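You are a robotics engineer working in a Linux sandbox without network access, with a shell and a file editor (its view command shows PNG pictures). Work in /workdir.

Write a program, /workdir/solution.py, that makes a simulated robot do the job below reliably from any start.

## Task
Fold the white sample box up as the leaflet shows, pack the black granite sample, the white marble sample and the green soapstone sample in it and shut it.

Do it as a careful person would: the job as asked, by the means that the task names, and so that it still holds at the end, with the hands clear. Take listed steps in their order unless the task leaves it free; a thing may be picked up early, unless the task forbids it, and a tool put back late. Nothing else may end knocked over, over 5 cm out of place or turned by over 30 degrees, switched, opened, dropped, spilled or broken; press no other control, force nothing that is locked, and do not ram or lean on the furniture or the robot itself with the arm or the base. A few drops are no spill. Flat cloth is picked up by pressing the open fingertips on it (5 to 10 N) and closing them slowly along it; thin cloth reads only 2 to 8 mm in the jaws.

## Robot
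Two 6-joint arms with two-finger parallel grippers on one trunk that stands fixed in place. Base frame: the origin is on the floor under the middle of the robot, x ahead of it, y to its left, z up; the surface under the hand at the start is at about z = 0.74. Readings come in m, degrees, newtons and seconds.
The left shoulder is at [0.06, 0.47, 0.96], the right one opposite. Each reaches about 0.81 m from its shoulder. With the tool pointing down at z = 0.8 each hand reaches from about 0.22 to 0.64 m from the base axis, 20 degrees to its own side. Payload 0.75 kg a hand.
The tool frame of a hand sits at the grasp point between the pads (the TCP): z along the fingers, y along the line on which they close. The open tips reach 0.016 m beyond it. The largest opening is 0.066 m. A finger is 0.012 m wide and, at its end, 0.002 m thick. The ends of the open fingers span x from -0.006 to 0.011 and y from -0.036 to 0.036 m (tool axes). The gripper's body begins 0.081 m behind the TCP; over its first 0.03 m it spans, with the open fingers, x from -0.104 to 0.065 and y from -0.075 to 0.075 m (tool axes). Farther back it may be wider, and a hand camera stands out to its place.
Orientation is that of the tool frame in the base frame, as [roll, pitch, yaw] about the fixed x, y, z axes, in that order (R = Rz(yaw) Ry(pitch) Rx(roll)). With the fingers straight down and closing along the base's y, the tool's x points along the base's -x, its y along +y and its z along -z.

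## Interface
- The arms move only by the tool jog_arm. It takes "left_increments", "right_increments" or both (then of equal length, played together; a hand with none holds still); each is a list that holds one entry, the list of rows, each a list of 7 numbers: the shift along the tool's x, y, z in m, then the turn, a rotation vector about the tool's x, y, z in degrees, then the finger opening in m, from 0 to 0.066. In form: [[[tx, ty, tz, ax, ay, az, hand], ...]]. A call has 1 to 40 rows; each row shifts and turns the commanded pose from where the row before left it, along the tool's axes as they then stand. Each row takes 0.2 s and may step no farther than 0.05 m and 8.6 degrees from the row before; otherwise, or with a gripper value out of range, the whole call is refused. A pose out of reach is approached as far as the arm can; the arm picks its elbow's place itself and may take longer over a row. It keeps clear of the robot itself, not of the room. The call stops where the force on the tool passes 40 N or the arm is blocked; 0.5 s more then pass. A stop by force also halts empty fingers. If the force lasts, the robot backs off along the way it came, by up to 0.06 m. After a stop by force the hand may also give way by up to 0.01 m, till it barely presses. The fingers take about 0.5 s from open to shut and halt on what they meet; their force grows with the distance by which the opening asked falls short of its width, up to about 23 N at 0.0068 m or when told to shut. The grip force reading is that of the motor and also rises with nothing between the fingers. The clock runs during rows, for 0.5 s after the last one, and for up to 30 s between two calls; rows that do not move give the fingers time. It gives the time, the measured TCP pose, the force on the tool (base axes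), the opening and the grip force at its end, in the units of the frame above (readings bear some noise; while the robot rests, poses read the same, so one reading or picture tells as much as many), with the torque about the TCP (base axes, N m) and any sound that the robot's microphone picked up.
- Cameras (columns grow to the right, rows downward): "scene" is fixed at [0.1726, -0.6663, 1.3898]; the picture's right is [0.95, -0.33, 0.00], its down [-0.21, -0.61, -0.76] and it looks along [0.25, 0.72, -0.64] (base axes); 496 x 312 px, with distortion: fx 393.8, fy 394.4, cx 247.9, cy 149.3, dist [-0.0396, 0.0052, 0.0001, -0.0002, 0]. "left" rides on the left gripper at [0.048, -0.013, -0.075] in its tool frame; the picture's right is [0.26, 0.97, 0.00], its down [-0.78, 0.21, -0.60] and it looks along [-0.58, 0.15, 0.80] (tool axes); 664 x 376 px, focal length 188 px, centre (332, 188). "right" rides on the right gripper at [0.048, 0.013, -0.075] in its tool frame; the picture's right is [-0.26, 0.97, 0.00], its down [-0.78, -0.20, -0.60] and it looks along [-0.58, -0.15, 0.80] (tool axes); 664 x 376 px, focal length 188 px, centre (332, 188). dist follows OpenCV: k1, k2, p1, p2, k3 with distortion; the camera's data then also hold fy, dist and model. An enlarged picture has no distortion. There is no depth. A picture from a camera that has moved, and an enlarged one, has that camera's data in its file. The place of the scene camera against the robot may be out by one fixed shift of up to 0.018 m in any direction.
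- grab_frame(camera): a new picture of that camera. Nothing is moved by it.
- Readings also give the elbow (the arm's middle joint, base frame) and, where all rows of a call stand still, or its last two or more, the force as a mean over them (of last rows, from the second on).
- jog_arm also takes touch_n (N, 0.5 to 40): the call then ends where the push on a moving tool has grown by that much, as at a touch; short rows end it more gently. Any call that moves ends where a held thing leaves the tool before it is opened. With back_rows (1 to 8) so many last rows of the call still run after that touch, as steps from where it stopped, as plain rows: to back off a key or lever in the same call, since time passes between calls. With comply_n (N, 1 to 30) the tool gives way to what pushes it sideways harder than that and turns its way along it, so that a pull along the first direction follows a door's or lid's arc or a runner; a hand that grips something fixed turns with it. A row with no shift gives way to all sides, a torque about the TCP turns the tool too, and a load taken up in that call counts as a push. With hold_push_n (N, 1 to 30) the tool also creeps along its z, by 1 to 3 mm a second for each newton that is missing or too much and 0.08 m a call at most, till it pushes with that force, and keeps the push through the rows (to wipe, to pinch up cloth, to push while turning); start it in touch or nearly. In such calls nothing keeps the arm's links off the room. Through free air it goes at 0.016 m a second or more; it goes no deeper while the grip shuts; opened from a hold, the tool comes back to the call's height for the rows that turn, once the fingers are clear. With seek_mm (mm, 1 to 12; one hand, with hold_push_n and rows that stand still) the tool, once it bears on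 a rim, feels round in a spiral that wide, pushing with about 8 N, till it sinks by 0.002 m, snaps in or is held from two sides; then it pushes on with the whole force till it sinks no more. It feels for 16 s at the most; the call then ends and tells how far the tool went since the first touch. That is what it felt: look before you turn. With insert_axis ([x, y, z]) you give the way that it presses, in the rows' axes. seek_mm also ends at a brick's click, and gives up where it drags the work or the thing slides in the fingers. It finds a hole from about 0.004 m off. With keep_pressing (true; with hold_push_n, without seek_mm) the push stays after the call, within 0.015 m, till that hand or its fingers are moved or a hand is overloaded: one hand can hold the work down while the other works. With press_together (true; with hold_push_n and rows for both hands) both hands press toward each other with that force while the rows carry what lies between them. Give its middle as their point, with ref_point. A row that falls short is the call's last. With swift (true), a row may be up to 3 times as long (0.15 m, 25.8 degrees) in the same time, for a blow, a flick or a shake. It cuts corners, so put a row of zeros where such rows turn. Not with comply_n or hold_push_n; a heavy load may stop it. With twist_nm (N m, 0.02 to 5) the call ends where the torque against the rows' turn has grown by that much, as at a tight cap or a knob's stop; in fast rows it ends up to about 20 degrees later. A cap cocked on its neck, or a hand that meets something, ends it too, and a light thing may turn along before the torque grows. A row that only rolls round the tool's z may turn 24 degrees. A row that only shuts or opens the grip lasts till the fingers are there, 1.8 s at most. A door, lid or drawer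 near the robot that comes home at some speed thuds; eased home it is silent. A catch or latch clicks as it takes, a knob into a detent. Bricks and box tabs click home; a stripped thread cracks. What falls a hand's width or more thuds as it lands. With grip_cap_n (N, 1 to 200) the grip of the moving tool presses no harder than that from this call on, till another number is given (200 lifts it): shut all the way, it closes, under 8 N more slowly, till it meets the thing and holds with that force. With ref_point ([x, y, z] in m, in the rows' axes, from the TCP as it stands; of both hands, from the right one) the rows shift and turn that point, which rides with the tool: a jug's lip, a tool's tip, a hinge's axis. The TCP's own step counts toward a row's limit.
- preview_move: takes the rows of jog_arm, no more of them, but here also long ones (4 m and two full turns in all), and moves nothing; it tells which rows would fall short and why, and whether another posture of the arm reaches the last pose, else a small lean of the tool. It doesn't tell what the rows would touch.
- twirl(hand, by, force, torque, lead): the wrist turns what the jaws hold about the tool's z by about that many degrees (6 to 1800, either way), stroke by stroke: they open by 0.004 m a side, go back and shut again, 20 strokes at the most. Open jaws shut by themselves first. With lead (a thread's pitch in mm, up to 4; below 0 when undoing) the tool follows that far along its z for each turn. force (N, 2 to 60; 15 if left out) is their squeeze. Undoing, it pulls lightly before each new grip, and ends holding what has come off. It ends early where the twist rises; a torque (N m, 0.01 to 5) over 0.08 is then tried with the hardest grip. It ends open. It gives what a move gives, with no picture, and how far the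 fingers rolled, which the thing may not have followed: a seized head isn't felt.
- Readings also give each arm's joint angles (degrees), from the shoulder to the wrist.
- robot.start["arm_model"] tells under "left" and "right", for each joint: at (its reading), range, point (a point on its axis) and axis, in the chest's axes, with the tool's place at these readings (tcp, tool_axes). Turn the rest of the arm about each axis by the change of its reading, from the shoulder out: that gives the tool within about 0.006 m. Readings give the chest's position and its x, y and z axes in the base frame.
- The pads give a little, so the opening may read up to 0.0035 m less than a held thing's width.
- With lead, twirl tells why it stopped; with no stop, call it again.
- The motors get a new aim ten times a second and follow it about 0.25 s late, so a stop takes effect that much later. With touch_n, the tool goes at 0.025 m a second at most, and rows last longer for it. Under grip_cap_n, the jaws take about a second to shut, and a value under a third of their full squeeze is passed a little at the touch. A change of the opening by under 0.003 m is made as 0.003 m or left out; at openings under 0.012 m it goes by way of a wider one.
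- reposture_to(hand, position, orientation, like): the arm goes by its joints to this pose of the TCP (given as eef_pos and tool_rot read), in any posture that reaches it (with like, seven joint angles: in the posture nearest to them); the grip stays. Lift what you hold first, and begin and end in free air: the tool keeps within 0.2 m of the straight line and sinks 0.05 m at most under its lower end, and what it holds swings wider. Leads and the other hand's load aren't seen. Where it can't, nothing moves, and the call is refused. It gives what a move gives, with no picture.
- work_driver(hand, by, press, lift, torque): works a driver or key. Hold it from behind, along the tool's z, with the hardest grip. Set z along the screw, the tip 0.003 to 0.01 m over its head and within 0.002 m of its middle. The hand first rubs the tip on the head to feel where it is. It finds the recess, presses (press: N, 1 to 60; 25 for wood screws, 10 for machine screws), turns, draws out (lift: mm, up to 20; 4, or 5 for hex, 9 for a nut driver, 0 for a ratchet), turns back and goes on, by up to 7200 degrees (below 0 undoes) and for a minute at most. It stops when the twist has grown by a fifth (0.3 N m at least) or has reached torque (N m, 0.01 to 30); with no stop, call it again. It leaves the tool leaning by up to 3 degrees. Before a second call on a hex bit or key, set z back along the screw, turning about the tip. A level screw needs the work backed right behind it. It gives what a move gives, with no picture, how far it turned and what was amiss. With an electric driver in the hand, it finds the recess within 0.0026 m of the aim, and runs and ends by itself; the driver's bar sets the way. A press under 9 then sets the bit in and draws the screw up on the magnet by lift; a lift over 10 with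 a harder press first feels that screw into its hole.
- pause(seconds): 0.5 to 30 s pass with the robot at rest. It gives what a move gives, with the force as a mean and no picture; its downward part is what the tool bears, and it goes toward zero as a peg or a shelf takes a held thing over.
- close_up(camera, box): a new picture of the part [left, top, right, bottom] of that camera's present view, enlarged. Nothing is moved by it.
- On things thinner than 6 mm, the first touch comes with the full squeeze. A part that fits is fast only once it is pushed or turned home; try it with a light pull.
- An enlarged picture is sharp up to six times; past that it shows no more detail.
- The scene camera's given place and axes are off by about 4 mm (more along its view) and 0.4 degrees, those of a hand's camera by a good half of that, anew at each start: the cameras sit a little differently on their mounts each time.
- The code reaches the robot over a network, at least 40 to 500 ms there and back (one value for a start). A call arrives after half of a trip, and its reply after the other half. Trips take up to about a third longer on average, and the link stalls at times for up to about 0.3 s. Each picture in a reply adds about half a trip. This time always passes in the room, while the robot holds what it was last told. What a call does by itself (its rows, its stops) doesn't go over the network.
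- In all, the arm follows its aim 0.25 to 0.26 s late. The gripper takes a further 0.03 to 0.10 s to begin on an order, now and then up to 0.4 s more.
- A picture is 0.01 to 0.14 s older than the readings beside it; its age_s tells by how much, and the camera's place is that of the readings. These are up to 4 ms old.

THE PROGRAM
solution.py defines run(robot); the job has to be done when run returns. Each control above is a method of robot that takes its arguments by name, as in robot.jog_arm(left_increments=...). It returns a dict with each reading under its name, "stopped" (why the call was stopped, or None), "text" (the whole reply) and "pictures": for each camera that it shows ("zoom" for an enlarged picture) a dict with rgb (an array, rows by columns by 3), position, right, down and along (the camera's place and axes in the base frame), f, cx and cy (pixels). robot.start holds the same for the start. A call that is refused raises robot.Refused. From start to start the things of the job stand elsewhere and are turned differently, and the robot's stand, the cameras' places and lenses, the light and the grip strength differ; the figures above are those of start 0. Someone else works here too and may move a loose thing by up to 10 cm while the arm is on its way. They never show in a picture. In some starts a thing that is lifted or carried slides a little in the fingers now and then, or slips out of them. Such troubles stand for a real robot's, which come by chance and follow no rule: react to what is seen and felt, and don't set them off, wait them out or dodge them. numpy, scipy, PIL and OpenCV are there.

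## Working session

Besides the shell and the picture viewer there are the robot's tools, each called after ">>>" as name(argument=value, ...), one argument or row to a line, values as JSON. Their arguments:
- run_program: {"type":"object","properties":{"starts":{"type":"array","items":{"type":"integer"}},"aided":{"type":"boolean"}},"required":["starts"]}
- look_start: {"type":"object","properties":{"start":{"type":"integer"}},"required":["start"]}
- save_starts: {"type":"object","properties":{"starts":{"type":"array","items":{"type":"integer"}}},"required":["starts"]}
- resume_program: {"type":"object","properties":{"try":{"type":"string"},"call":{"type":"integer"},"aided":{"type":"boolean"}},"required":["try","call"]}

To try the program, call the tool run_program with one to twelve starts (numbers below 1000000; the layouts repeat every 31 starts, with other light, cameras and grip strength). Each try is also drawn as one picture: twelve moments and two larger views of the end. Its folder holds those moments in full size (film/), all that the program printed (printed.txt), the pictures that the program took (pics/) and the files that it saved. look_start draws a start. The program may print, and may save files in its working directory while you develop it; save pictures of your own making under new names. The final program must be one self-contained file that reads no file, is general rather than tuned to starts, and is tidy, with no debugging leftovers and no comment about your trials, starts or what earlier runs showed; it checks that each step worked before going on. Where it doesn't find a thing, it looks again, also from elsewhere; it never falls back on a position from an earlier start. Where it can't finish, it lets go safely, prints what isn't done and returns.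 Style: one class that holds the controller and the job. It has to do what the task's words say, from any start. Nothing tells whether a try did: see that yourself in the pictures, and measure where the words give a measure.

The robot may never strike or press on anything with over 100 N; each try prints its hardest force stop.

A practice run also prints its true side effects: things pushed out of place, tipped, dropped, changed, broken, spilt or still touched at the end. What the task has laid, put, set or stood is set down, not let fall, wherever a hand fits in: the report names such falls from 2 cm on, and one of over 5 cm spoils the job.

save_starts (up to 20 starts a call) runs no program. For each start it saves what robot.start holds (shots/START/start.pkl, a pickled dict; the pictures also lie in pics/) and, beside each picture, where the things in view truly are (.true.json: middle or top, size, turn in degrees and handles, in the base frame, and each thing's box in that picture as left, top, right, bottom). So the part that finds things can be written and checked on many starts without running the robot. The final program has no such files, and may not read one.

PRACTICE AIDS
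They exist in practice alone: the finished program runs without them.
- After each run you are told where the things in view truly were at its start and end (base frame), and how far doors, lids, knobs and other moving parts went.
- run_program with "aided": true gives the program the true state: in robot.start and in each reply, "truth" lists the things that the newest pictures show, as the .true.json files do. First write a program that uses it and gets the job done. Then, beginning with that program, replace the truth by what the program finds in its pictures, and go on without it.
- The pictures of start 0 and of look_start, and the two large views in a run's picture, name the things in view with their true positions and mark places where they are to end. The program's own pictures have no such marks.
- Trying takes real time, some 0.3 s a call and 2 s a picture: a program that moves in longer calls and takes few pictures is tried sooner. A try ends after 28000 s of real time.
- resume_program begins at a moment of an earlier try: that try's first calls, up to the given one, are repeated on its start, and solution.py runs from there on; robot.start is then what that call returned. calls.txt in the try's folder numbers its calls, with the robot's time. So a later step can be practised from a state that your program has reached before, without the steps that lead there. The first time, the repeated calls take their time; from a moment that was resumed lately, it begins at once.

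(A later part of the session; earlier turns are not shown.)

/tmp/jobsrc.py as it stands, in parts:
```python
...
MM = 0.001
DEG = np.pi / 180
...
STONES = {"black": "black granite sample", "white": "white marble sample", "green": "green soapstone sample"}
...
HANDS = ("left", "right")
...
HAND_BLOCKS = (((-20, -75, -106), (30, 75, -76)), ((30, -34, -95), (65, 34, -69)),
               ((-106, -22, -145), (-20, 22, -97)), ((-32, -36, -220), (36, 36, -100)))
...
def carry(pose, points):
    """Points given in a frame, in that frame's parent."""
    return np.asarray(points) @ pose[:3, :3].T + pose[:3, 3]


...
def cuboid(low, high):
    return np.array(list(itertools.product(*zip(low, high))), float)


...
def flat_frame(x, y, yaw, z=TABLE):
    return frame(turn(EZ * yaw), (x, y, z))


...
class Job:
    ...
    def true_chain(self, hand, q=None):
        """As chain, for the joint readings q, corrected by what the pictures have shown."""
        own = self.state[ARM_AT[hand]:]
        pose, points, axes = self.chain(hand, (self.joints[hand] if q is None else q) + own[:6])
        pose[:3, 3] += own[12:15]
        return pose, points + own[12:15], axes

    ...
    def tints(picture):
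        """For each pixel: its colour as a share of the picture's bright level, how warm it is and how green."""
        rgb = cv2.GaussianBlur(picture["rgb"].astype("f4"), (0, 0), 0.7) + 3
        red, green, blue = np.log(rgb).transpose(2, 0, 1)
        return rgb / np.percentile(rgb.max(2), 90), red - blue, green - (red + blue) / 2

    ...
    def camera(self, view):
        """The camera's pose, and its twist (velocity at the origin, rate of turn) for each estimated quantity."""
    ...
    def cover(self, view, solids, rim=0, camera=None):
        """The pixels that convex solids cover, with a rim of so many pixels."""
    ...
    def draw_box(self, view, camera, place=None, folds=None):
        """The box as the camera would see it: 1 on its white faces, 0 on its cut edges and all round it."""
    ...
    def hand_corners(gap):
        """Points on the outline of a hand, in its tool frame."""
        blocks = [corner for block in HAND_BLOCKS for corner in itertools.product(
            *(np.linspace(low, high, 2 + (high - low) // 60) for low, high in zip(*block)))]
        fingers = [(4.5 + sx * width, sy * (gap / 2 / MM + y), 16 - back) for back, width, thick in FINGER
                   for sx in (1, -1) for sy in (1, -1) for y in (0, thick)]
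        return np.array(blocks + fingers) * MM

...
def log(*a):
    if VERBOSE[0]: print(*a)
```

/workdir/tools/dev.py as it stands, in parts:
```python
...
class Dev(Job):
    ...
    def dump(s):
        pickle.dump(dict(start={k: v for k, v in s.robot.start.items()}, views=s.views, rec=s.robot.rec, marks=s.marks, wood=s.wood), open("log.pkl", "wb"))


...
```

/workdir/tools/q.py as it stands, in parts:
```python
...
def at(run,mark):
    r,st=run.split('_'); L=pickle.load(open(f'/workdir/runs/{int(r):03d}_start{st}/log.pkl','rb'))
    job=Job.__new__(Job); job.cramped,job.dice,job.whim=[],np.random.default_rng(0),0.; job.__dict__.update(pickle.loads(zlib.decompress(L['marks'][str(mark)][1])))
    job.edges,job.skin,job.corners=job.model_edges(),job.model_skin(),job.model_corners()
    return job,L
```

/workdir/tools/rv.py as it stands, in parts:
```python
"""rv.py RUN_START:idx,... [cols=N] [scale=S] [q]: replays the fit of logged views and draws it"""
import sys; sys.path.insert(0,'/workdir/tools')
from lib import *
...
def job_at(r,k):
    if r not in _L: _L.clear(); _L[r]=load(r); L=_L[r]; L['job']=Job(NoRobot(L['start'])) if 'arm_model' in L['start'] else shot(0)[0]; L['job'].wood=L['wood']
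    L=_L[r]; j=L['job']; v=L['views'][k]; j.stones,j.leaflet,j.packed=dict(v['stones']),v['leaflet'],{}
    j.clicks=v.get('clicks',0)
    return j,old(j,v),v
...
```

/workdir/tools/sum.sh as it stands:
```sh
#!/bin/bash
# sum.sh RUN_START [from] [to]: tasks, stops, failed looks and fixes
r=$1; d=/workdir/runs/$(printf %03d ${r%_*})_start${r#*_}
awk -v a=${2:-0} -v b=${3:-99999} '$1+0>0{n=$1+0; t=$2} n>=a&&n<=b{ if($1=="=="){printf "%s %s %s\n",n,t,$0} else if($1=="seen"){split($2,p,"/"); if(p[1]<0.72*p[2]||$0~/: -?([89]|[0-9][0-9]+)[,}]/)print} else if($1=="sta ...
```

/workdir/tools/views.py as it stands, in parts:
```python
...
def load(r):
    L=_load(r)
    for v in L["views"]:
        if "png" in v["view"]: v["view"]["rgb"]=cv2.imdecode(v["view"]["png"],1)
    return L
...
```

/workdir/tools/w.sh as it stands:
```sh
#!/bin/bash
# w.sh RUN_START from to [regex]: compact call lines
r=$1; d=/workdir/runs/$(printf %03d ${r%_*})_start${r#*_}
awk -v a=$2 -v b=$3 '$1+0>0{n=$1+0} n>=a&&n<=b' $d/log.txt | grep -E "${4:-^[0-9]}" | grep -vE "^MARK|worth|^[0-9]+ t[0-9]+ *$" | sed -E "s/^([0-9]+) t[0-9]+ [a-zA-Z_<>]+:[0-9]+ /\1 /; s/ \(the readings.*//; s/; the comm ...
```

View /tmp/m.png

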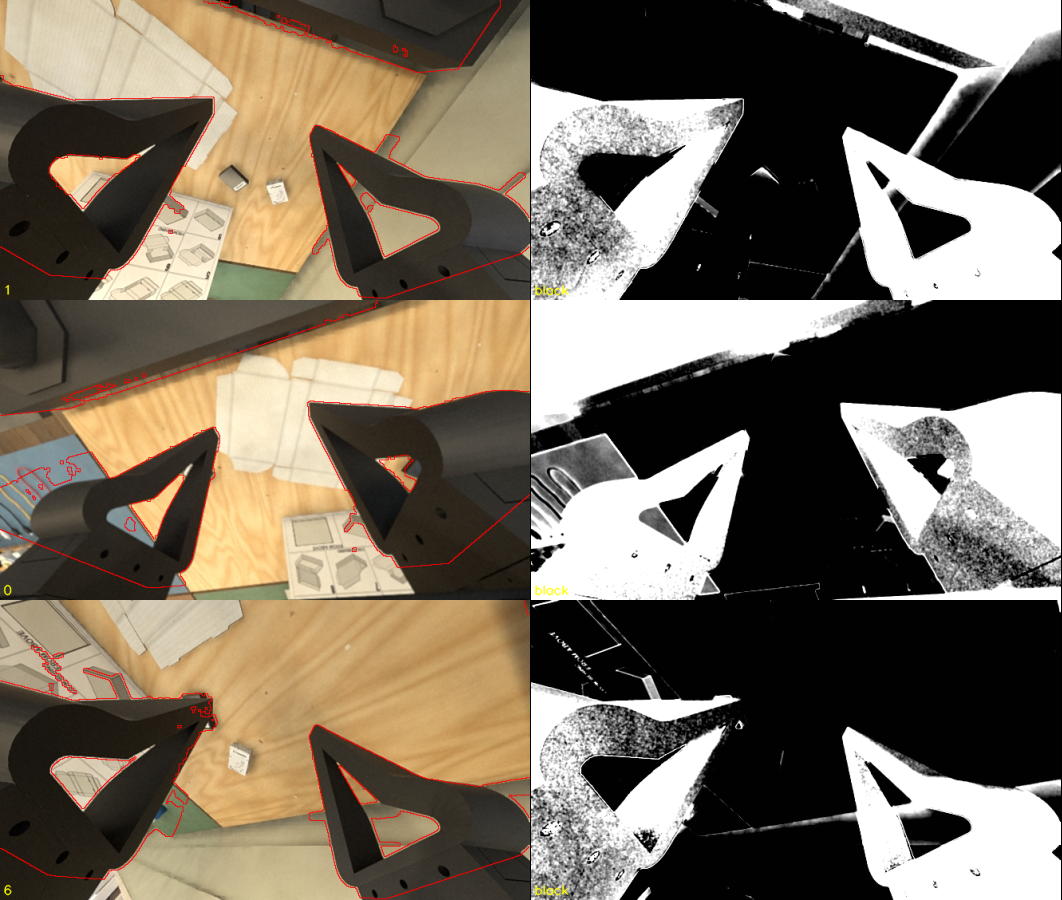

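```bash
cd /workdir && cat > tools/stonestat.py <<'E'
import sys; sys.path.insert(0,'/workdir/tools')
from rv import *
import os
runs=[d.split('/')[-1].replace('_start','_').lstrip('0') for d in sorted(glob.glob('/workdir/runs/05[0-9]_start*')+glob.glob('/workdir/runs/04[0-9]_start*')+glob.glob('/workdir/runs/06[0-9]_start*')) if os.path.exists(d+'/log.pkl')]
out=[]
for r in runs:
    L=load(r)
    if 'arm_model' not in L['start'] or L['start']['t']>1: continue
    for k,v in enumerate(L['views']):
        if not v.get('tstones') or (k>8 and k%3): continue
        j,view,v=job_at(r,k)
        if k<2:
            w=L['views'][min(6,len(L['views'])-1)]; j.state=w['state'].copy()
        cam=j.camera(view)[0]; rgb,wa,gr=j.tints(v['view']); val=rgb.max(2); wood=j.wood[view['hand']]
        for n,t in v['tstones'].items():
            if not t or t['centre'][2]>0.7505: continue
            P=flat_frame(*t['centre'][:2],t['yaw']*DEG+np.pi/2*0,t['centre'][2])
            m=j.cover(view,[carry(P,cuboid(-np.array([.016,.016,-.008]),np.array([.016,.016,.009])))],camera=cam)
            if m.sum()<60 or (m&view['robot']).sum()>0 or m[0].any() or m[-1].any() or m[:,0].any() or m[:,-1].any() or (m&(j.draw_box(view,cam)>0)).any(): continue
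            out.append((r,k,n,np.median(val[m]),np.median(wa[m])-wood[0],np.median(gr[m])-wood[1],wood[0],m.sum()))
pickle.dump(out,open('/tmp/st.pkl','wb'))
np.set_printoptions(precision=2)
for n in STONES:
    a=np.array([o[3:7] for o in out if o[2]==n]); print(n,len(a)); print(np.percentile(a,[0,2,10,50,90,98,100],axis=0).T)
E
time python3 tools/stonestat.py; python3 - <<'E'
import json,glob,numpy as np
P={}
for i in range(31):
    T={}
    for c in ['scene','left','right']:
        for t in json.load(open(f'/workdir/shots/{i}/pics/000_{c}.true.json'))['things']: T[t['name']]=t
    for n in T:
        if 'sample box' not in n: P.setdefault(n,[]).append(T[n].get('centre') or T[n].get('top'))
for n,p in P.items(): p=np.array(p); print(n,len(p),p.min(0),p.max(0))
E
```

```text
black 108
[[ 0.18  0.2   0.23  0.3   0.48  0.56  0.71]
 [-0.76 -0.72 -0.66 -0.53 -0.44 -0.41 -0.23]
 [-0.11 -0.1  -0.09 -0.08 -0.06 -0.04 -0.03]
 [ 0.46  0.46  0.5   0.6   0.68  0.72  0.72]]
white 161
[[ 0.87  0.88  0.97  1.05  1.12  1.18  1.19]
 [-0.59 -0.57 -0.55 -0.52 -0.47 -0.42 -0.33]
 [-0.09 -0.08 -0.08 -0.07 -0.06 -0.05 -0.05]
 [ 0.46  0.46  0.5   0.62  0.67  0.72  0.72]]
green 82
[[ 0.17  0.41  0.42  0.5   0.6   0.73  0.76]
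 [-0.71 -0.69 -0.66 -0.56 -0.48 -0.23 -0.2 ]
 [-0.05  0.01  0.05  0.12  0.18  0.19  0.2 ]
 [ 0.47  0.47  0.5   0.61  0.69  0.72  0.72]]
black granite sample 31 [0.288 0.26  0.749] [0.573 0.441 0.749]
white marble sample 31 [0.284 0.273 0.749] [0.642 0.488 0.749]
green soapstone sample 31 [ 0.3   -0.454  0.749] [ 0.557 -0.205  0.749]
leaflet 2 [0.637 0.13  0.873] [0.698 0.223 0.873]
real	2m20.568s
user	2m18.739s
sys	0m1.516s
```

```bash
cd /workdir && cat > /tmp/a.py <<'E'
import sys; sys.path.insert(0,'/workdir/tools')
from rv import *
out=pickle.load(open('/tmp/st.pkl','rb'))
for n in ('black','green'):
  for o in sorted([o for o in out if o[2]==n],key=lambda o:-o[4])[:4]+sorted([o for o in out if o[2]==n],key=lambda o:-o[3])[:4]: print(o[:3],'%.2f %.2f %.2f %.2f'%o[3:7])
j,view,v=job_at('56_17',1)
rgb,wa,gr=j.tints(v['view']); val=rgb.max(2); print(j.wood)
np.set_printoptions(precision=2)
print(val[212:236:4,280:305:4],wa[212:236:4,280:305:4]-j.wood['left'][0],gr[212:236:4,280:305:4]-j.wood['left'][1],sep='\n')
# wood in shadow
for r,k in (('56_17',6),('56_17',30),('56_5',40),('56_16',50),('56_13',45),('56_11',55)):
    j,view,v=job_at(r,k); rgb,wa,gr=j.tints(v['view']); val=rgb.max(2); w=j.wood[view['hand']]
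    m=(wa-w[0]>-0.15)&~view['robot']; print(r,k,np.percentile(val[m],[0.1,1,5,50]))
E
python3 /tmp/a.py
```

```text
('52_31', 7, 'black') 0.41 -0.23 -0.03 0.62
('53_8', 45, 'black') 0.20 -0.27 -0.04 0.66
('52_31', 42, 'black') 0.34 -0.41 -0.05 0.62
('53_31', 7, 'black') 0.40 -0.42 -0.04 0.62
('56_17', 1, 'black') 0.71 -0.42 -0.06 0.67
('53_5', 36, 'black') 0.61 -0.57 -0.09 0.59
('53_3', 39, 'black') 0.56 -0.46 -0.06 0.61
('56_5', 45, 'black') 0.53 -0.46 -0.06 0.59
('52_3', 18, 'green') 0.71 -0.20 0.03 0.61
('53_3', 18, 'green') 0.68 -0.22 0.03 0.61
('52_20', 9, 'green') 0.60 -0.24 0.05 0.66
('53_20', 9, 'green') 0.59 -0.25 0.05 0.66
('53_20', 8, 'green') 0.76 -0.44 0.01 0.63
('52_20', 8, 'green') 0.74 -0.44 0.02 0.63
('52_3', 18, 'green') 0.71 -0.20 0.03 0.61
('53_3', 18, 'green') 0.68 -0.22 0.03 0.61
{'left': (np.float32(0.674808), np.float32(0.108282566)), 'right': (np.float32(0.67727965), np.float32(0.10671425))}
[[0.7  0.43 0.51 0.29 0.32 0.7  0.79]
 [0.53 0.6  0.57 0.55 0.35 0.31 0.73]
 [0.69 0.67 0.64 0.64 0.61 0.39 0.28]
 [0.73 0.71 0.71 0.7  0.69 0.67 0.44]
 [0.82 0.74 0.74 0.74 0.73 0.71 0.99]
 [0.87 0.83 0.75 0.75 0.8  0.89 1.04]]
[[-0.13 -0.21 -0.43 -0.36 -0.1  -0.11 -0.11]
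 [-0.34 -0.43 -0.42 -0.43 -0.4  -0.04 -0.16]
 [-0.42 -0.42 -0.41 -0.42 -0.42 -0.39  0.04]
 [-0.41 -0.41 -0.41 -0.42 -0.43 -0.42 -0.39]
 [-0.18 -0.41 -0.43 -0.42 -0.42 -0.45 -0.55]
 [-0.06 -0.15 -0.38 -0.42 -0.47 -0.54 -0.55]]
[[-0.03 -0.05 -0.06 -0.06 -0.03 -0.03 -0.01]
 [-0.07 -0.08 -0.07 -0.07 -0.08 -0.03 -0.03]
 [-0.06 -0.07 -0.07 -0.07 -0.07 -0.08 -0.  ]
 [-0.06 -0.06 -0.06 -0.06 -0.07 -0.06 -0.06]
 [-0.02 -0.06 -0.05 -0.06 -0.06 -0.06 -0.07]
 [-0.01 -0.03 -0.05 -0.06 -0.06 -0.07 -0.07]]
56_17 6 [0.21 0.55 0.8  0.95]
56_17 30 [0.14 0.64 0.82 0.91]
56_5 40 [0.15 0.16 0.39 0.92]
56_16 50 [0.08 0.41 0.62 0.96]
56_13 45 [0.08 0.64 0.79 0.93]
56_11 55 [0.1  0.11 0.63 0.93]
```

```bash
cd /workdir && grep -c "would meet" runs/05[0-9]*/log.txt | grep -v ":0"; for s in 5 6 11 13 16 18; do echo "-- $s"; bash tools/sum.sh 56_$s | grep -v "^ seen\|stone err" | cut -c1-420; done
```

```text
runs/056_start12/log.txt:12
runs/056_start17/log.txt:2
-- 5
16 t56 sideL 0; 49 t141 == place the box 0;
 station [366.6 88.3 156.5] [420. 100. 159.] -4.06 1.66
61 t179 sideR 0;
84 hook L tip 72,-2,19 miss 4,-2,9 F 1,1,3 g20.6 sideR=151.0 front earR=-47.8 back earR=-47.8 !! left force at 40 N
92 t252 == place the box 0; 93 t257 front earR 0; 107 t326 front earL 0; 118 t357 back earL 0; 132 t391 back earR 0;
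 station [418.1 104.7 159.5] [460. 100. 180.] -8.77 0.55
157 t473 inner 0; 184 t540 == tuck the inner wall down 0;
FIX [-2.7 -5.3 0.2] {inner: -50}
223 t645 == click the tabs home 0;
227 press_tabs L tip 2,-67,49 miss 2,-0,1 F 1,-1,12 g0.0 top=81.1 inner=97.9 front earR=90.4 !! heard: click, click
231 t665 back earL 0; 243 t692 back earR 0; 256 t719 == place the box 0;
 station [464.9 103.5 181.3] [480. 100. 166.] -10.00 5.70
268 t768 wingL 0; 294 t825 wingR 0; 327 t906 flap 0; 355 t978 == place the box 0;
 station [483. 99.4 166.9] [360. 100. 208.] 2.80 4.76
367 t1028 == pack the black granite sample 0;
383 t1063 == pack the white marble sample 0;
401 t1092 == pack the green soapstone sample 0;
418 t1122 == lift the lid 0; 432 t1154 == shut the lid 0;
END {front: 89.3, top: 89.2, back: 87.5, lid: 94.4, flap: 85.3, sideR: 89.5, sideL: 89.5, wingL: 99.5} cpu 269
-- 6
15 t51 sideL 0; 44 t122 == place the box 0; 45 t126 sideR 0;
70 hook R tip 69,21,22 miss 0,-0,10 F -1,-0,4 g20.7 sideR=147.4 front earR=-33.5 back earR=-33.5 box 409,107,200 !! right force at 40 N
78 t228 == place the box 0;
 station [404. 107.8 200. ] [420. 50. 173.] 2.60 3.23
89 t288 front earR 0; 103 t332 front earL 0; 116 t376 back earL 0; 131 t412 back earR 0; 146 t456 inner 0; 178 t546 == tuck the inner wall down 0;
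216 t635 == click the tabs home 0;
220 press_tabs L tip 3,-68,48 miss 3,-1,0 F 1,1,11 g0.0 top=80.8 inner=98.2 box 428,55,175 !! heard: click, click
224 t656 back earL 0;
236 t689 back earR 0;
250 t721 == place the box 0; 251 t723 wingL 0; 282 t814 wingR 0;
316 t909 flap 0;
348 t982 == place the box 0; 349 t984 == pack the black granite sample 0;
366 t1034 == pack the white marble sample 0;
381 t1060 == pack the green soapstone sample 0;
 station [421.9 58.3 176.4] [380. 0. 166.] -14.00 0.43
411 t1134 == lift the lid 0;
425 t1166 == shut the lid 0;
END {front: 89.3, top: 90.7, inner: 88.4, back: 87.5, lid: 94.2, flap: 85.4, sideR: 89.8, wingR: 99.7, sideL: 89.7} cpu 305
-- 11
18 t59 sideL 0; 51 t144 == place the box 0;
 station [375.3 -5.8 187.5] [440. 0. 187.] -5.00 1.73
63 t182 sideR 0; 88 t243 == place the box 0;
 station [446.2 1.8 187.1] [420. 0. 180.] 2.87 3.47
100 t302 front earR 0; 113 t337 front earL 0; 124 t366 back earL 0; 139 t400 back earR 0; 154 t437 inner 0;
167 press L tip 22,-131,21 miss -0,-2,3 F -7,10,4 g63.7 top=-0.1 box 429,-8,179 !! left force at 40 N
186 t527 == tuck the inner wall down 0;
225 t608 == click the tabs home 0;
229 press_tabs L tip 2,-69,49 miss 2,-2,1 F 7,-7,12 g0.0 front=90.6 top=81.8 inner=97.2 !! heard: click, click
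233 t631 back earL 0; 246 t665 back earR 0; 261 t709 == place the box 0; 262 t711 wingL 0; 289 t795 wingR 0; 313 t848 flap 0; 337 t898 == place the box 0; 338 t900 == pack the black granite sample 0;
353 t944 == pack the black granite sample 1;
367 carry_along L tip -2,-156,84 miss -2,-156,4 F -1,1,-1 g30.4 !! left held thing left the tool; the commanded pose is now the measured one
373 t971 == pack the black granite sample 2;
392 t1006 == pack the white marble sample 0;
410 t1041 == pack the green soapstone sample 0;
429 t1083 == lift the lid 0; 443 t1115 == shut the lid 0;
FIX [-1.4 1.8 -0.4] {flap: -17}
END {front: 89.3, top: 89.3, inner: 89.8, back: 87.5, lid: 95.3, flap: 84.3, sideR: 89.7, back earR: 89.4, wingR: 99.2, sideL: 89.7} cpu 237
-- 13
14 t52 sideR 0;
40 hook L tip 68,1,21 miss 0,1,10 F -1,1,4 g20.5 sideR=151.6 front earR=-48.3 back earR=-48.2 box 454,66,159 !! left force at 40 N
48 t142 == place the box 0;
 station [453.9 65.5 159. ] [380. 0. 145.] -4.09 1.68
58 t175 sideL 0;
81 hook R tip -78,27,23 miss -10,2,12 F -1,-1,2 g24.4 front earL=-6.8 back earL=-6.9 !! left force at 40 N
FIX [ 3. 1.5 -0.6] {sideL: -18}
89 t243 sideL 1; 103 t283 == place the box 0;
 station [379.2 1.5 145.6] [420. 50. 166.] 2.24 3.26
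115 t347 front earR 0; 128 t377 front earL 0; 144 t424 back earL 0; 160 t467 back earR 0; 176 t510 inner 0; 196 t566 inner 1; 224 t644 == tuck the inner wall down 0;
264 t744 == click the tabs home 0;
268 press_tabs L tip 3,-68,49 miss 3,-1,1 F 0,-0,12 g0.0 top=80.8 inner=98.2 box 424,48,166 !! heard: click, click
272 t763 back earL 0;
284 t792 back earR 0;
298 t831 == place the box 0;
 station [427.7 48.8 166.6] [480. 100. 159.] 5.51 5.71
310 t886 wingL 0;
337 t948 wingR 0; 366 t1014 flap 0; 398 t1084 == place the box 0;
 station [478.2 96.8 158.8] [400. 50. 180.] 3.72 4.83
410 t1131 == pack the black granite sample 0;
425 t1160 == pack the white marble sample 0;
440 t1181 == pack the white marble sample 1;
456 t1208 == pack the green soapstone sample 0;
477 t1247 == lift the lid 0;
491 t1282 == shut the lid 0;
END {front: 89.3, top: 89.4, inner: 89.6, back: 87.3, lid: 92.5, flap: 87.0, sideR: 89.7, wingR: 100.0, sideL: 89.5} cpu 248
-- 16
16 t54 sideL 0; 42 t124 == place the box 0; 43 t129 sideR 0; 69 t219 == place the box 0;
 station [391.7 39.6 203. ] [420. 0. 180.] 2.27 3.39
81 t279 front earR 0; 94 t315 front earL 0; 109 t355 back earL 0; 124 t391 back earR 0; 139 t430 inner 0; 170 t523 == tuck the inner wall down 0; 209 t607 == click the tabs home 0;
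213 press_tabs L tip 3,-69,48 miss 3,-2,-0 F 2,-2,14 g0.0 top=81.0 inner=98.0 front earR=90.8 box 425,-1,181 !! heard: click, click
217 t629 back earL 0; 230 t664 back earR 0; 243 t696 == place the box 0; 244 t698 wingL 0; 270 t784 wingR 0; 294 t839 flap 0; 317 t891 == place the box 0; 318 t894 == pack the black granite sample 0;
334 t951 == pack the white marble sample 0;
349 t981 == pack the green soapstone sample 0;
 station [421.2 5. 181.2] [400. -50. 180.] -8.43 0.48
377 t1048 == lift the lid 0; 391 t1080 == shut the lid 0;
FIX [-2.1 -2.2 0.1] {flap: -17}
END {front: 89.4, top: 85.7, inner: 93.4, back: 87.6, lid: 95.2, flap: 84.4, sideR: 89.8, sideL: 89.7} cpu 251
-- 18
14 t48 sideL 0; 45 t138 == place the box 0;
 station [396.2 19.3 189.7] [440. 50. 180.] -4.20 1.73
57 t183 sideR 0; 84 t260 == place the box 0;
 station [441. 48. 180.7] [400. 50. 173.] 2.71 3.33
96 t322 front earR 0; 111 t374 front earL 0; 127 t427 back earL 0; 142 t464 back earR 0; 157 t514 inner 0;
171 press L tip 3,-134,18 miss -1,-6,-2 F -9,6,0 g50.4 top=0.1 inner=4.6 !! left force at 40 N
178 t577 inner 1; 205 t643 == tuck the inner wall down 0;
235 nudge L tip -19,-68,6 miss 1,-1,2 F 7,-5,25 g8.7 !! heard: click, click
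244 t743 == click the tabs home 0; 251 t762 back earL 0;
263 t797 back earR 0; 277 t844 == place the box 0;
 station [403.5 51.8 173.5] [460. 50. 166.] 4.82 5.69
290 t906 wingL 0; 320 t985 wingR 0; 351 t1060 flap 0; 382 t1143 == place the box 0;
 station [462.1 45.8 165. ] [400. 50. 180.] 3.41 4.87
395 t1198 == pack the black granite sample 0;
411 t1230 == pack the white marble sample 0;
426 t1262 == pack the green soapstone sample 0;
445 t1299 == lift the lid 0; 460 t1339 == shut the lid 0;
END {front: 89.3, top: 89.2, inner: 89.9, back: 87.3, lid: 91.5, flap: 87.9, sideR: 89.6, wingR: 99.8, sideL: 89.4} cpu 258
```

```bash
cd /workdir && W=170 bash tools/w.sh 56_5 206 223 | cut -c1-170; grep -n -A14 "^221 " runs/056_start5/log.txt | grep -v "^[0-9]*.[0-9]* t" | cut -c1-200; grep -A14 "^87 " runs/056_start13/log.txt | cut -c1-200
```

```text
206 follow L tip -23,-65,12 miss -3,2,5 F 7,-3,6 g36.2 front=88.6 top=96.8 inner=61.4 box 464,105,180 
207 nudge L tip -22,-63,12 miss -2,4,5 F -11,10,-1 g28.8 box 464,107,181 
208 nudge L tip -21,-63,12 miss -1,4,6 F 1,-1,4 g23.5 top=94.6 inner=64.6 box 464,108,181 
209 nudge L tip -21,-65,12 miss -1,3,7 F -0,1,8 g19.2 top=82.6 inner=82.7 
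210 nudge L tip -23,-68,12 miss -3,-0,7 F 3,-2,9 g8.6 front=90.4 top=70.2 inner=109.9 sideR=88.5 box 464,107,181 
211 nudge L tip -23,-68,11 miss -3,-0,9 F 1,-0,20 g8.6 
212 nudge L tip -23,-68,11 miss -3,-0,9 F -0,-1,25 g8.6 top=72.2 inner=108.0 
213 nudge L tip -23,-68,11 miss -3,-0,9 F 0,-1,16 g8.6 
214 squeeze L tip -23,-51,6 miss -3,-4,3 F 9,-9,3 g64.1 front=89.6 top=75.6 inner=103.2 box 464,105,180 
215 squeeze L tip -19,-51,88 miss 1,-3,-4 F 1,0,-6 g64.1 top=76.4 
216 let_go R tip 109,-4,8 miss -1,0,-1 F -2,-2,-2 g1.9 inner=102.1 
217 set_gap R tip 109,-4,8 miss -1,-0,-2 F -5,-8,-3 g50.4 
218 let_go R tip 112,-1,57 miss 2,3,-10 F -0,-0,-5 g50.4 
219 travel R tip 141,429,216 miss 4,-2,2 F -7,-3,0 g50.4 
220 travel L tip -34,42,122 miss -3,-3,0 F 13,-12,-1 g64.1 
221 look_over left 
222 travel L tip -13,117,222 miss -1,-3,-6 F -8,9,-1 g64.1 
223 look_over left 
370-   found [463.6  99.6 179.8] {'front': 63, 'top': 40, 'inner': 16}
371-   seen 116/202 v31 [-4.5 -1.9 -0.3] {'front': -26, 'top': -37, 'inner': -86, 'sideR': 4, 'front earR': -6, 'front earL': -4, 'back earL': -3}
372-   amiss ['inner']
373-   found [463.6  99.6 179.8] {'front': 63, 'top': 40, 'inner': 16}
374-   seen 121/200 v31 [-3.4 -4.4 -0.1] {'front': -26, 'top': -37, 'inner': -86, 'front earR': -9, 'back earR': -3, 'front earL': -7}
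375-   amiss ['inner']
376-   found [462.6  99.6 180. ] {'front': 63, 'top': 42, 'inner': 15}
377-   seen 118/199 v31 [-3.8 -4.3 -0.1] {'front': -26, 'top': -35, 'inner': -87, 'sideR': 3, 'front earR': -9, 'front earL': -7}
378-   amiss ['inner']
379-   found [462.6  99.6 180. ] {'front': 63, 'top': 42, 'inner': 15}
380-   seen 118/199 v31 [-3.8 -4.3 -0.1] {'front': -26, 'top': -35, 'inner': -87, 'sideR': 3, 'front earR': -9, 'front earL': -7}
381-   amiss ['inner']
87 t238 park:1467 travel L tip 232,-240,215 miss 1,1,1 F -8,-1,1 g0.0 
88 t243 look_over:1112 travel R tip -149,33,119 miss 1,0,-1 F 3,7,1 g65.7 
89 t243 survey:1177 look_over right 
   found [369.4   5.3 147.9] {'sideL': 58, 'front earL': 0, 'back earL': 6}
   seen 167/181 v13 [ 3.   1.5 -0.6] {'sideL': -18, 'back earL': 7}
   amiss []
FIX [ 3.   1.5 -0.6] {'sideL': -18}
   folds {'sideR': 84, 'front earR': -22, 'back earR': -21, 'sideL': 76, 'back earL': 6}
== fold the sideL 1
90 t249 work:2102 go 
MARK 90
  choose right (0, 0, -1, 0) room 10.4 [ 25. -40.   3.] [-3.3  4.8 -8.1]
91 t255 set_up:1499 travel L tip 27,-38,15 miss 2,2,-3 F 7,-2,4 g0.0 
92 t256 hook:1656 set_up L tip 25,-39,6 miss 0,1,3 F 8,-3,32 g0.0 box 377,0,146 
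93 t261 set_up:1502 travel R tip -109,-0,71 miss -1,-0,-1 F 4,19,0 g41.6 
```

```bash
cd /workdir && grep -A12 "^223 " runs/056_start5/log.txt | cut -c1-200; python3 tools/rv.py 56_5:31,32 56_13:13 cols=2 scale=0.55
```

```text
223 t645 survey:1177 look_over left 
   found [462.6  96.6 180.1] {'front': 84, 'top': 69, 'inner': 52}
   seen 185/189 v32 [-2.7 -5.3  0.2] {'front': -5, 'top': -8, 'inner': -50}
   amiss []
FIX [-2.7 -5.3  0.2] {'inner': -50}
   folds {'front': 85, 'top': 69, 'inner': 102, 'sideR': 90, 'front earR': 90, 'back earR': 81, 'sideL': 90, 'front earL': 90, 'back earL': 81}
== click the tabs home 0
224 t649 work:2102 go 
MARK 224
  choose left [  0.   0. -10.] room 50.2 False False
225 t652 set_up:1502 travel L tip -1,-66,82 miss -1,1,4 F -1,1,3 g0.0 
226 t652 press_tabs:1811 set_up left 
   seen 31/32 v33 [-2.3 -6.3 -0.2] {'front': -4, 'top': -7}
56_5 31 fit False 121 200 [-3.4 -4.4 -0.1] {'front': -26, 'top': -37, 'inner': -86, 'front earR': -9, 'back earR': -3, 'front earL': -7}
56_5 32 fit True 184 187 [-2.9 -5.7  0.2] {'front': -4, 'top': -8, 'inner': -50}
56_13 13 fit True 167 180 [ 2.8  1.5 -0.6] {'sideL': -18, 'back earL': 7}
```

View /tmp/m.png

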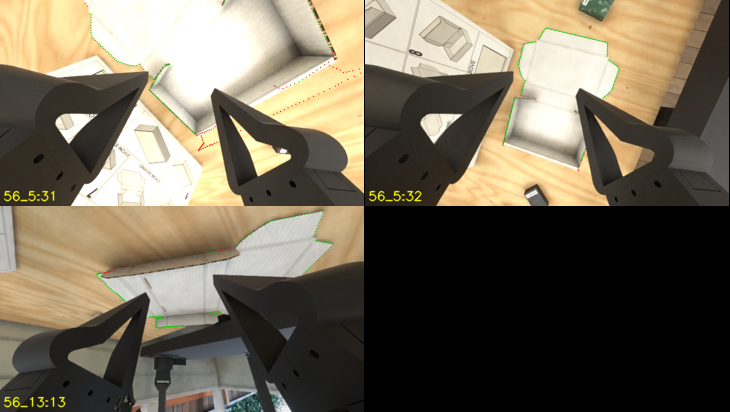

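```bash
cd /workdir && W=150 bash tools/w.sh 56_11 340 376 | cut -c1-150 | grep -v "travel\|^[0-9]* go"; awk '$1+0>=350 && $1+0<=373 {p=1} $1+0>373{p=0} p' runs/056_start11/log.txt | grep "stone\|UPSET"; echo; W=150 bash tools/w.sh 56_13 428 441 | cut -c1-150; awk '$1+0>=428 && $1+0<=441 {p=1} $1+0>441{p=0} p' runs/056_start13/log.txt | grep "stone\|UPSET"
```

```text
340 let_go L tip -33,-1,58 miss 1,-2,-5 F -2,2,-5 g0.0 box 409,-9,182 
342 set_up left 
343 pack L tip -23,-270,6 miss -3,3,-1 F 1,0,3 g66.0 
344 settle L tip -23,-271,6 miss -2,2,-1 F -8,5,-5 g66.0 
345 settle L tip -21,-272,6 miss -1,0,-1 F -7,5,-5 g66.0 
346 pack L tip -21,-273,6 miss -0,-1,-1 F -5,3,-5 g29.7 
347 set_gap L tip -21,-273,6 miss -0,-1,-1 F -6,2,-5 g29.7 
348 set_gap L tip -21,-273,6 miss -0,-1,-1 F -6,4,-5 g29.7 
349 free_hands L tip -19,-276,101 miss 2,-3,1 F -2,2,-4 g29.7 
350 set_gap R tip -37,230,101 miss -0,2,1 F -1,-1,-1 g66.0 
351 free_hands R tip -35,232,110 miss 2,2,-1 F 0,0,-5 g66.0 
353 look_over right 
356 set_up left 
358 look_over left 
360 set_up left 
361 pack L tip 27,-217,5 miss 0,1,-2 F 1,-2,2 g65.7 
362 settle L tip 28,-219,5 miss 2,-0,-2 F -2,2,-4 g65.7 
363 settle L tip 26,-217,5 miss -0,1,-2 F -4,4,-5 g65.7 
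364 pack L tip 27,-219,6 miss 0,-1,-1 F -2,1,-0 g49.5 
365 set_gap L tip 26,-219,6 miss 0,-1,-1 F -3,3,0 g49.5 
366 carry_along L tip 26,-219,75 miss 0,-1,-2 F 0,1,-8 g49.5 
367 carry_along L tip -2,-156,84 miss -2,-156,4 F -1,1,-1 g30.4 !! 4 (left hand): the held thing left the tool
368 set_gap L tip -2,-156,84 miss 0,0,-0 F -1,1,-0 g30.4 
369 free_hands L tip -5,-159,101 miss -3,-3,1 F -2,1,-5 g30.4 
370 set_gap R tip -98,114,158 miss -0,-0,-0 F 3,-0,0 g66.0 
371 free_hands R tip -98,112,165 miss 0,-2,-3 F -2,-0,-5 g66.0 
373 look_over right 
376 set_up left 
   stone black [373.5 209.   56. ] filled 0.20 shown 0.27 ring -0.99
358 t951 find_stone:1217 look_over left 
   stone black [377. 208.  53.] filled 0.44 shown 1.03 ring -1.00
     stone err [1. 1. 0.] -1
   stone black [374.  210.5  54. ] filled 0.57 shown 1.02 ring -0.99
     stone err [-2.   3.5  0. ] 0
UPSET a move was stopped

428 set_up left 
429 pack L tip -100,-267,17 miss -3,-1,10 F 6,-3,16 g66.0 
430 settle L tip -107,-266,15 miss -11,0,8 F 2,-3,9 g65.3 
431 settle L tip -94,-267,3 miss 2,-1,-4 F -2,0,2 g66.0 
432 settle L tip -94,-267,3 miss 3,-1,-4 F -1,1,-4 g66.0 
433 pack L tip -96,-267,4 miss 1,-0,-3 F 3,-1,-3 g30.4 
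434 set_gap L tip -96,-266,4 miss 1,-0,-3 F 1,-1,-3 g30.4 
435 set_gap L tip -96,-266,5 miss 1,-0,-2 F 1,-1,-3 g30.4 
436 free_hands L tip -93,-268,95 miss 3,-2,-5 F 0,-1,-4 g30.4 
437 set_gap R tip 82,380,215 miss 2,2,1 F -1,-1,-0 g65.3 
438 free_hands R tip 86,381,223 miss 3,1,-3 F -0,-1,-5 g65.3 
439 travel L tip 26,89,134 miss -0,-5,-6 F 9,-14,-2 g66.0 
440 look_over left 
441 go 
   stone white [495.5 315.5  81. ] filled 0.99 shown 1.02 ring -0.93
     stone err [0.5 1.5 0. ] -1
UPSET the white marble sample is not in the hand
```

```bash
cd /workdir && cat > /tmp/a.py <<'E'
import sys; sys.path.insert(0,'/workdir/tools')
from rv import *
from scipy.spatial import cKDTree
def dense(gap):
    P=[np.mgrid[tuple(slice(l,h,complex(0,2+(h-l)//6)) for l,h in zip(*b))].reshape(3,-1).T for b in HAND_BLOCKS]
    return P
for r,ns in (('56_12',(229,234,246,252)),('56_17',(248,251))):
    L=load(r); j,view,v=job_at(r,[k for k,v in enumerate(L['views']) if v['n']<ns[0]][-1])
    for n in ns:
        q={h:[e for e in L['rec'] if e['h']==h and e['n']<=n][-1] for h in HANDS}
        for name,key,f in (('true','q',lambda h,a:j.true_chain(h,a)),('read','q',j.chain)):
            P={h:f(h,q[h][key]) for h in HANDS}
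            B={h:[carry(P[h][0],b*MM) for b in dense(0)]+[carry(P[h][0],j.hand_corners(q[h]['gap'])[-40:]),np.linspace(P[h][1][3],P[h][1][2],60)] for h in HANDS}
            D=np.array([[cKDTree(a).query(b)[0].min() for b in B['right']] for a in B['left']])/MM
            k=np.argsort(D.ravel())[:3]; nm=['palm','cam','motor','wrist','fingers','fore']
            print(r,n,name,[(nm[i//6],nm[i%6],round(D.ravel()[i])) for i in k])
E
python3 /tmp/a.py
```

```text
56_12 229 true [('cam', 'fingers', 30), ('palm', 'palm', 36), ('wrist', 'palm', 43)]
56_12 229 read [('cam', 'fingers', 28), ('palm', 'palm', 32), ('wrist', 'palm', 43)]
56_12 234 true [('cam', 'fingers', 29), ('palm', 'palm', 33), ('cam', 'palm', 41)]
56_12 234 read [('cam', 'fingers', 27), ('palm', 'palm', 30), ('wrist', 'palm', 42)]
56_12 246 true [('cam', 'fingers', 29), ('palm', 'palm', 30), ('cam', 'palm', 35)]
56_12 246 read [('palm', 'palm', 26), ('cam', 'fingers', 28), ('cam', 'palm', 37)]
56_12 252 true [('cam', 'fingers', 28), ('palm', 'palm', 29), ('cam', 'palm', 34)]
56_12 252 read [('palm', 'palm', 25), ('cam', 'fingers', 27), ('cam', 'palm', 36)]
56_17 248 true [('motor', 'wrist', 17), ('fingers', 'palm', 20), ('palm', 'palm', 30)]
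56_17 248 read [('motor', 'wrist', 1), ('fingers', 'palm', 3), ('palm', 'palm', 12)]
56_17 251 true [('motor', 'wrist', 17), ('fingers', 'palm', 20), ('palm', 'palm', 32)]
56_17 251 read [('fingers', 'palm', 1), ('motor', 'wrist', 2), ('palm', 'palm', 13)]
```

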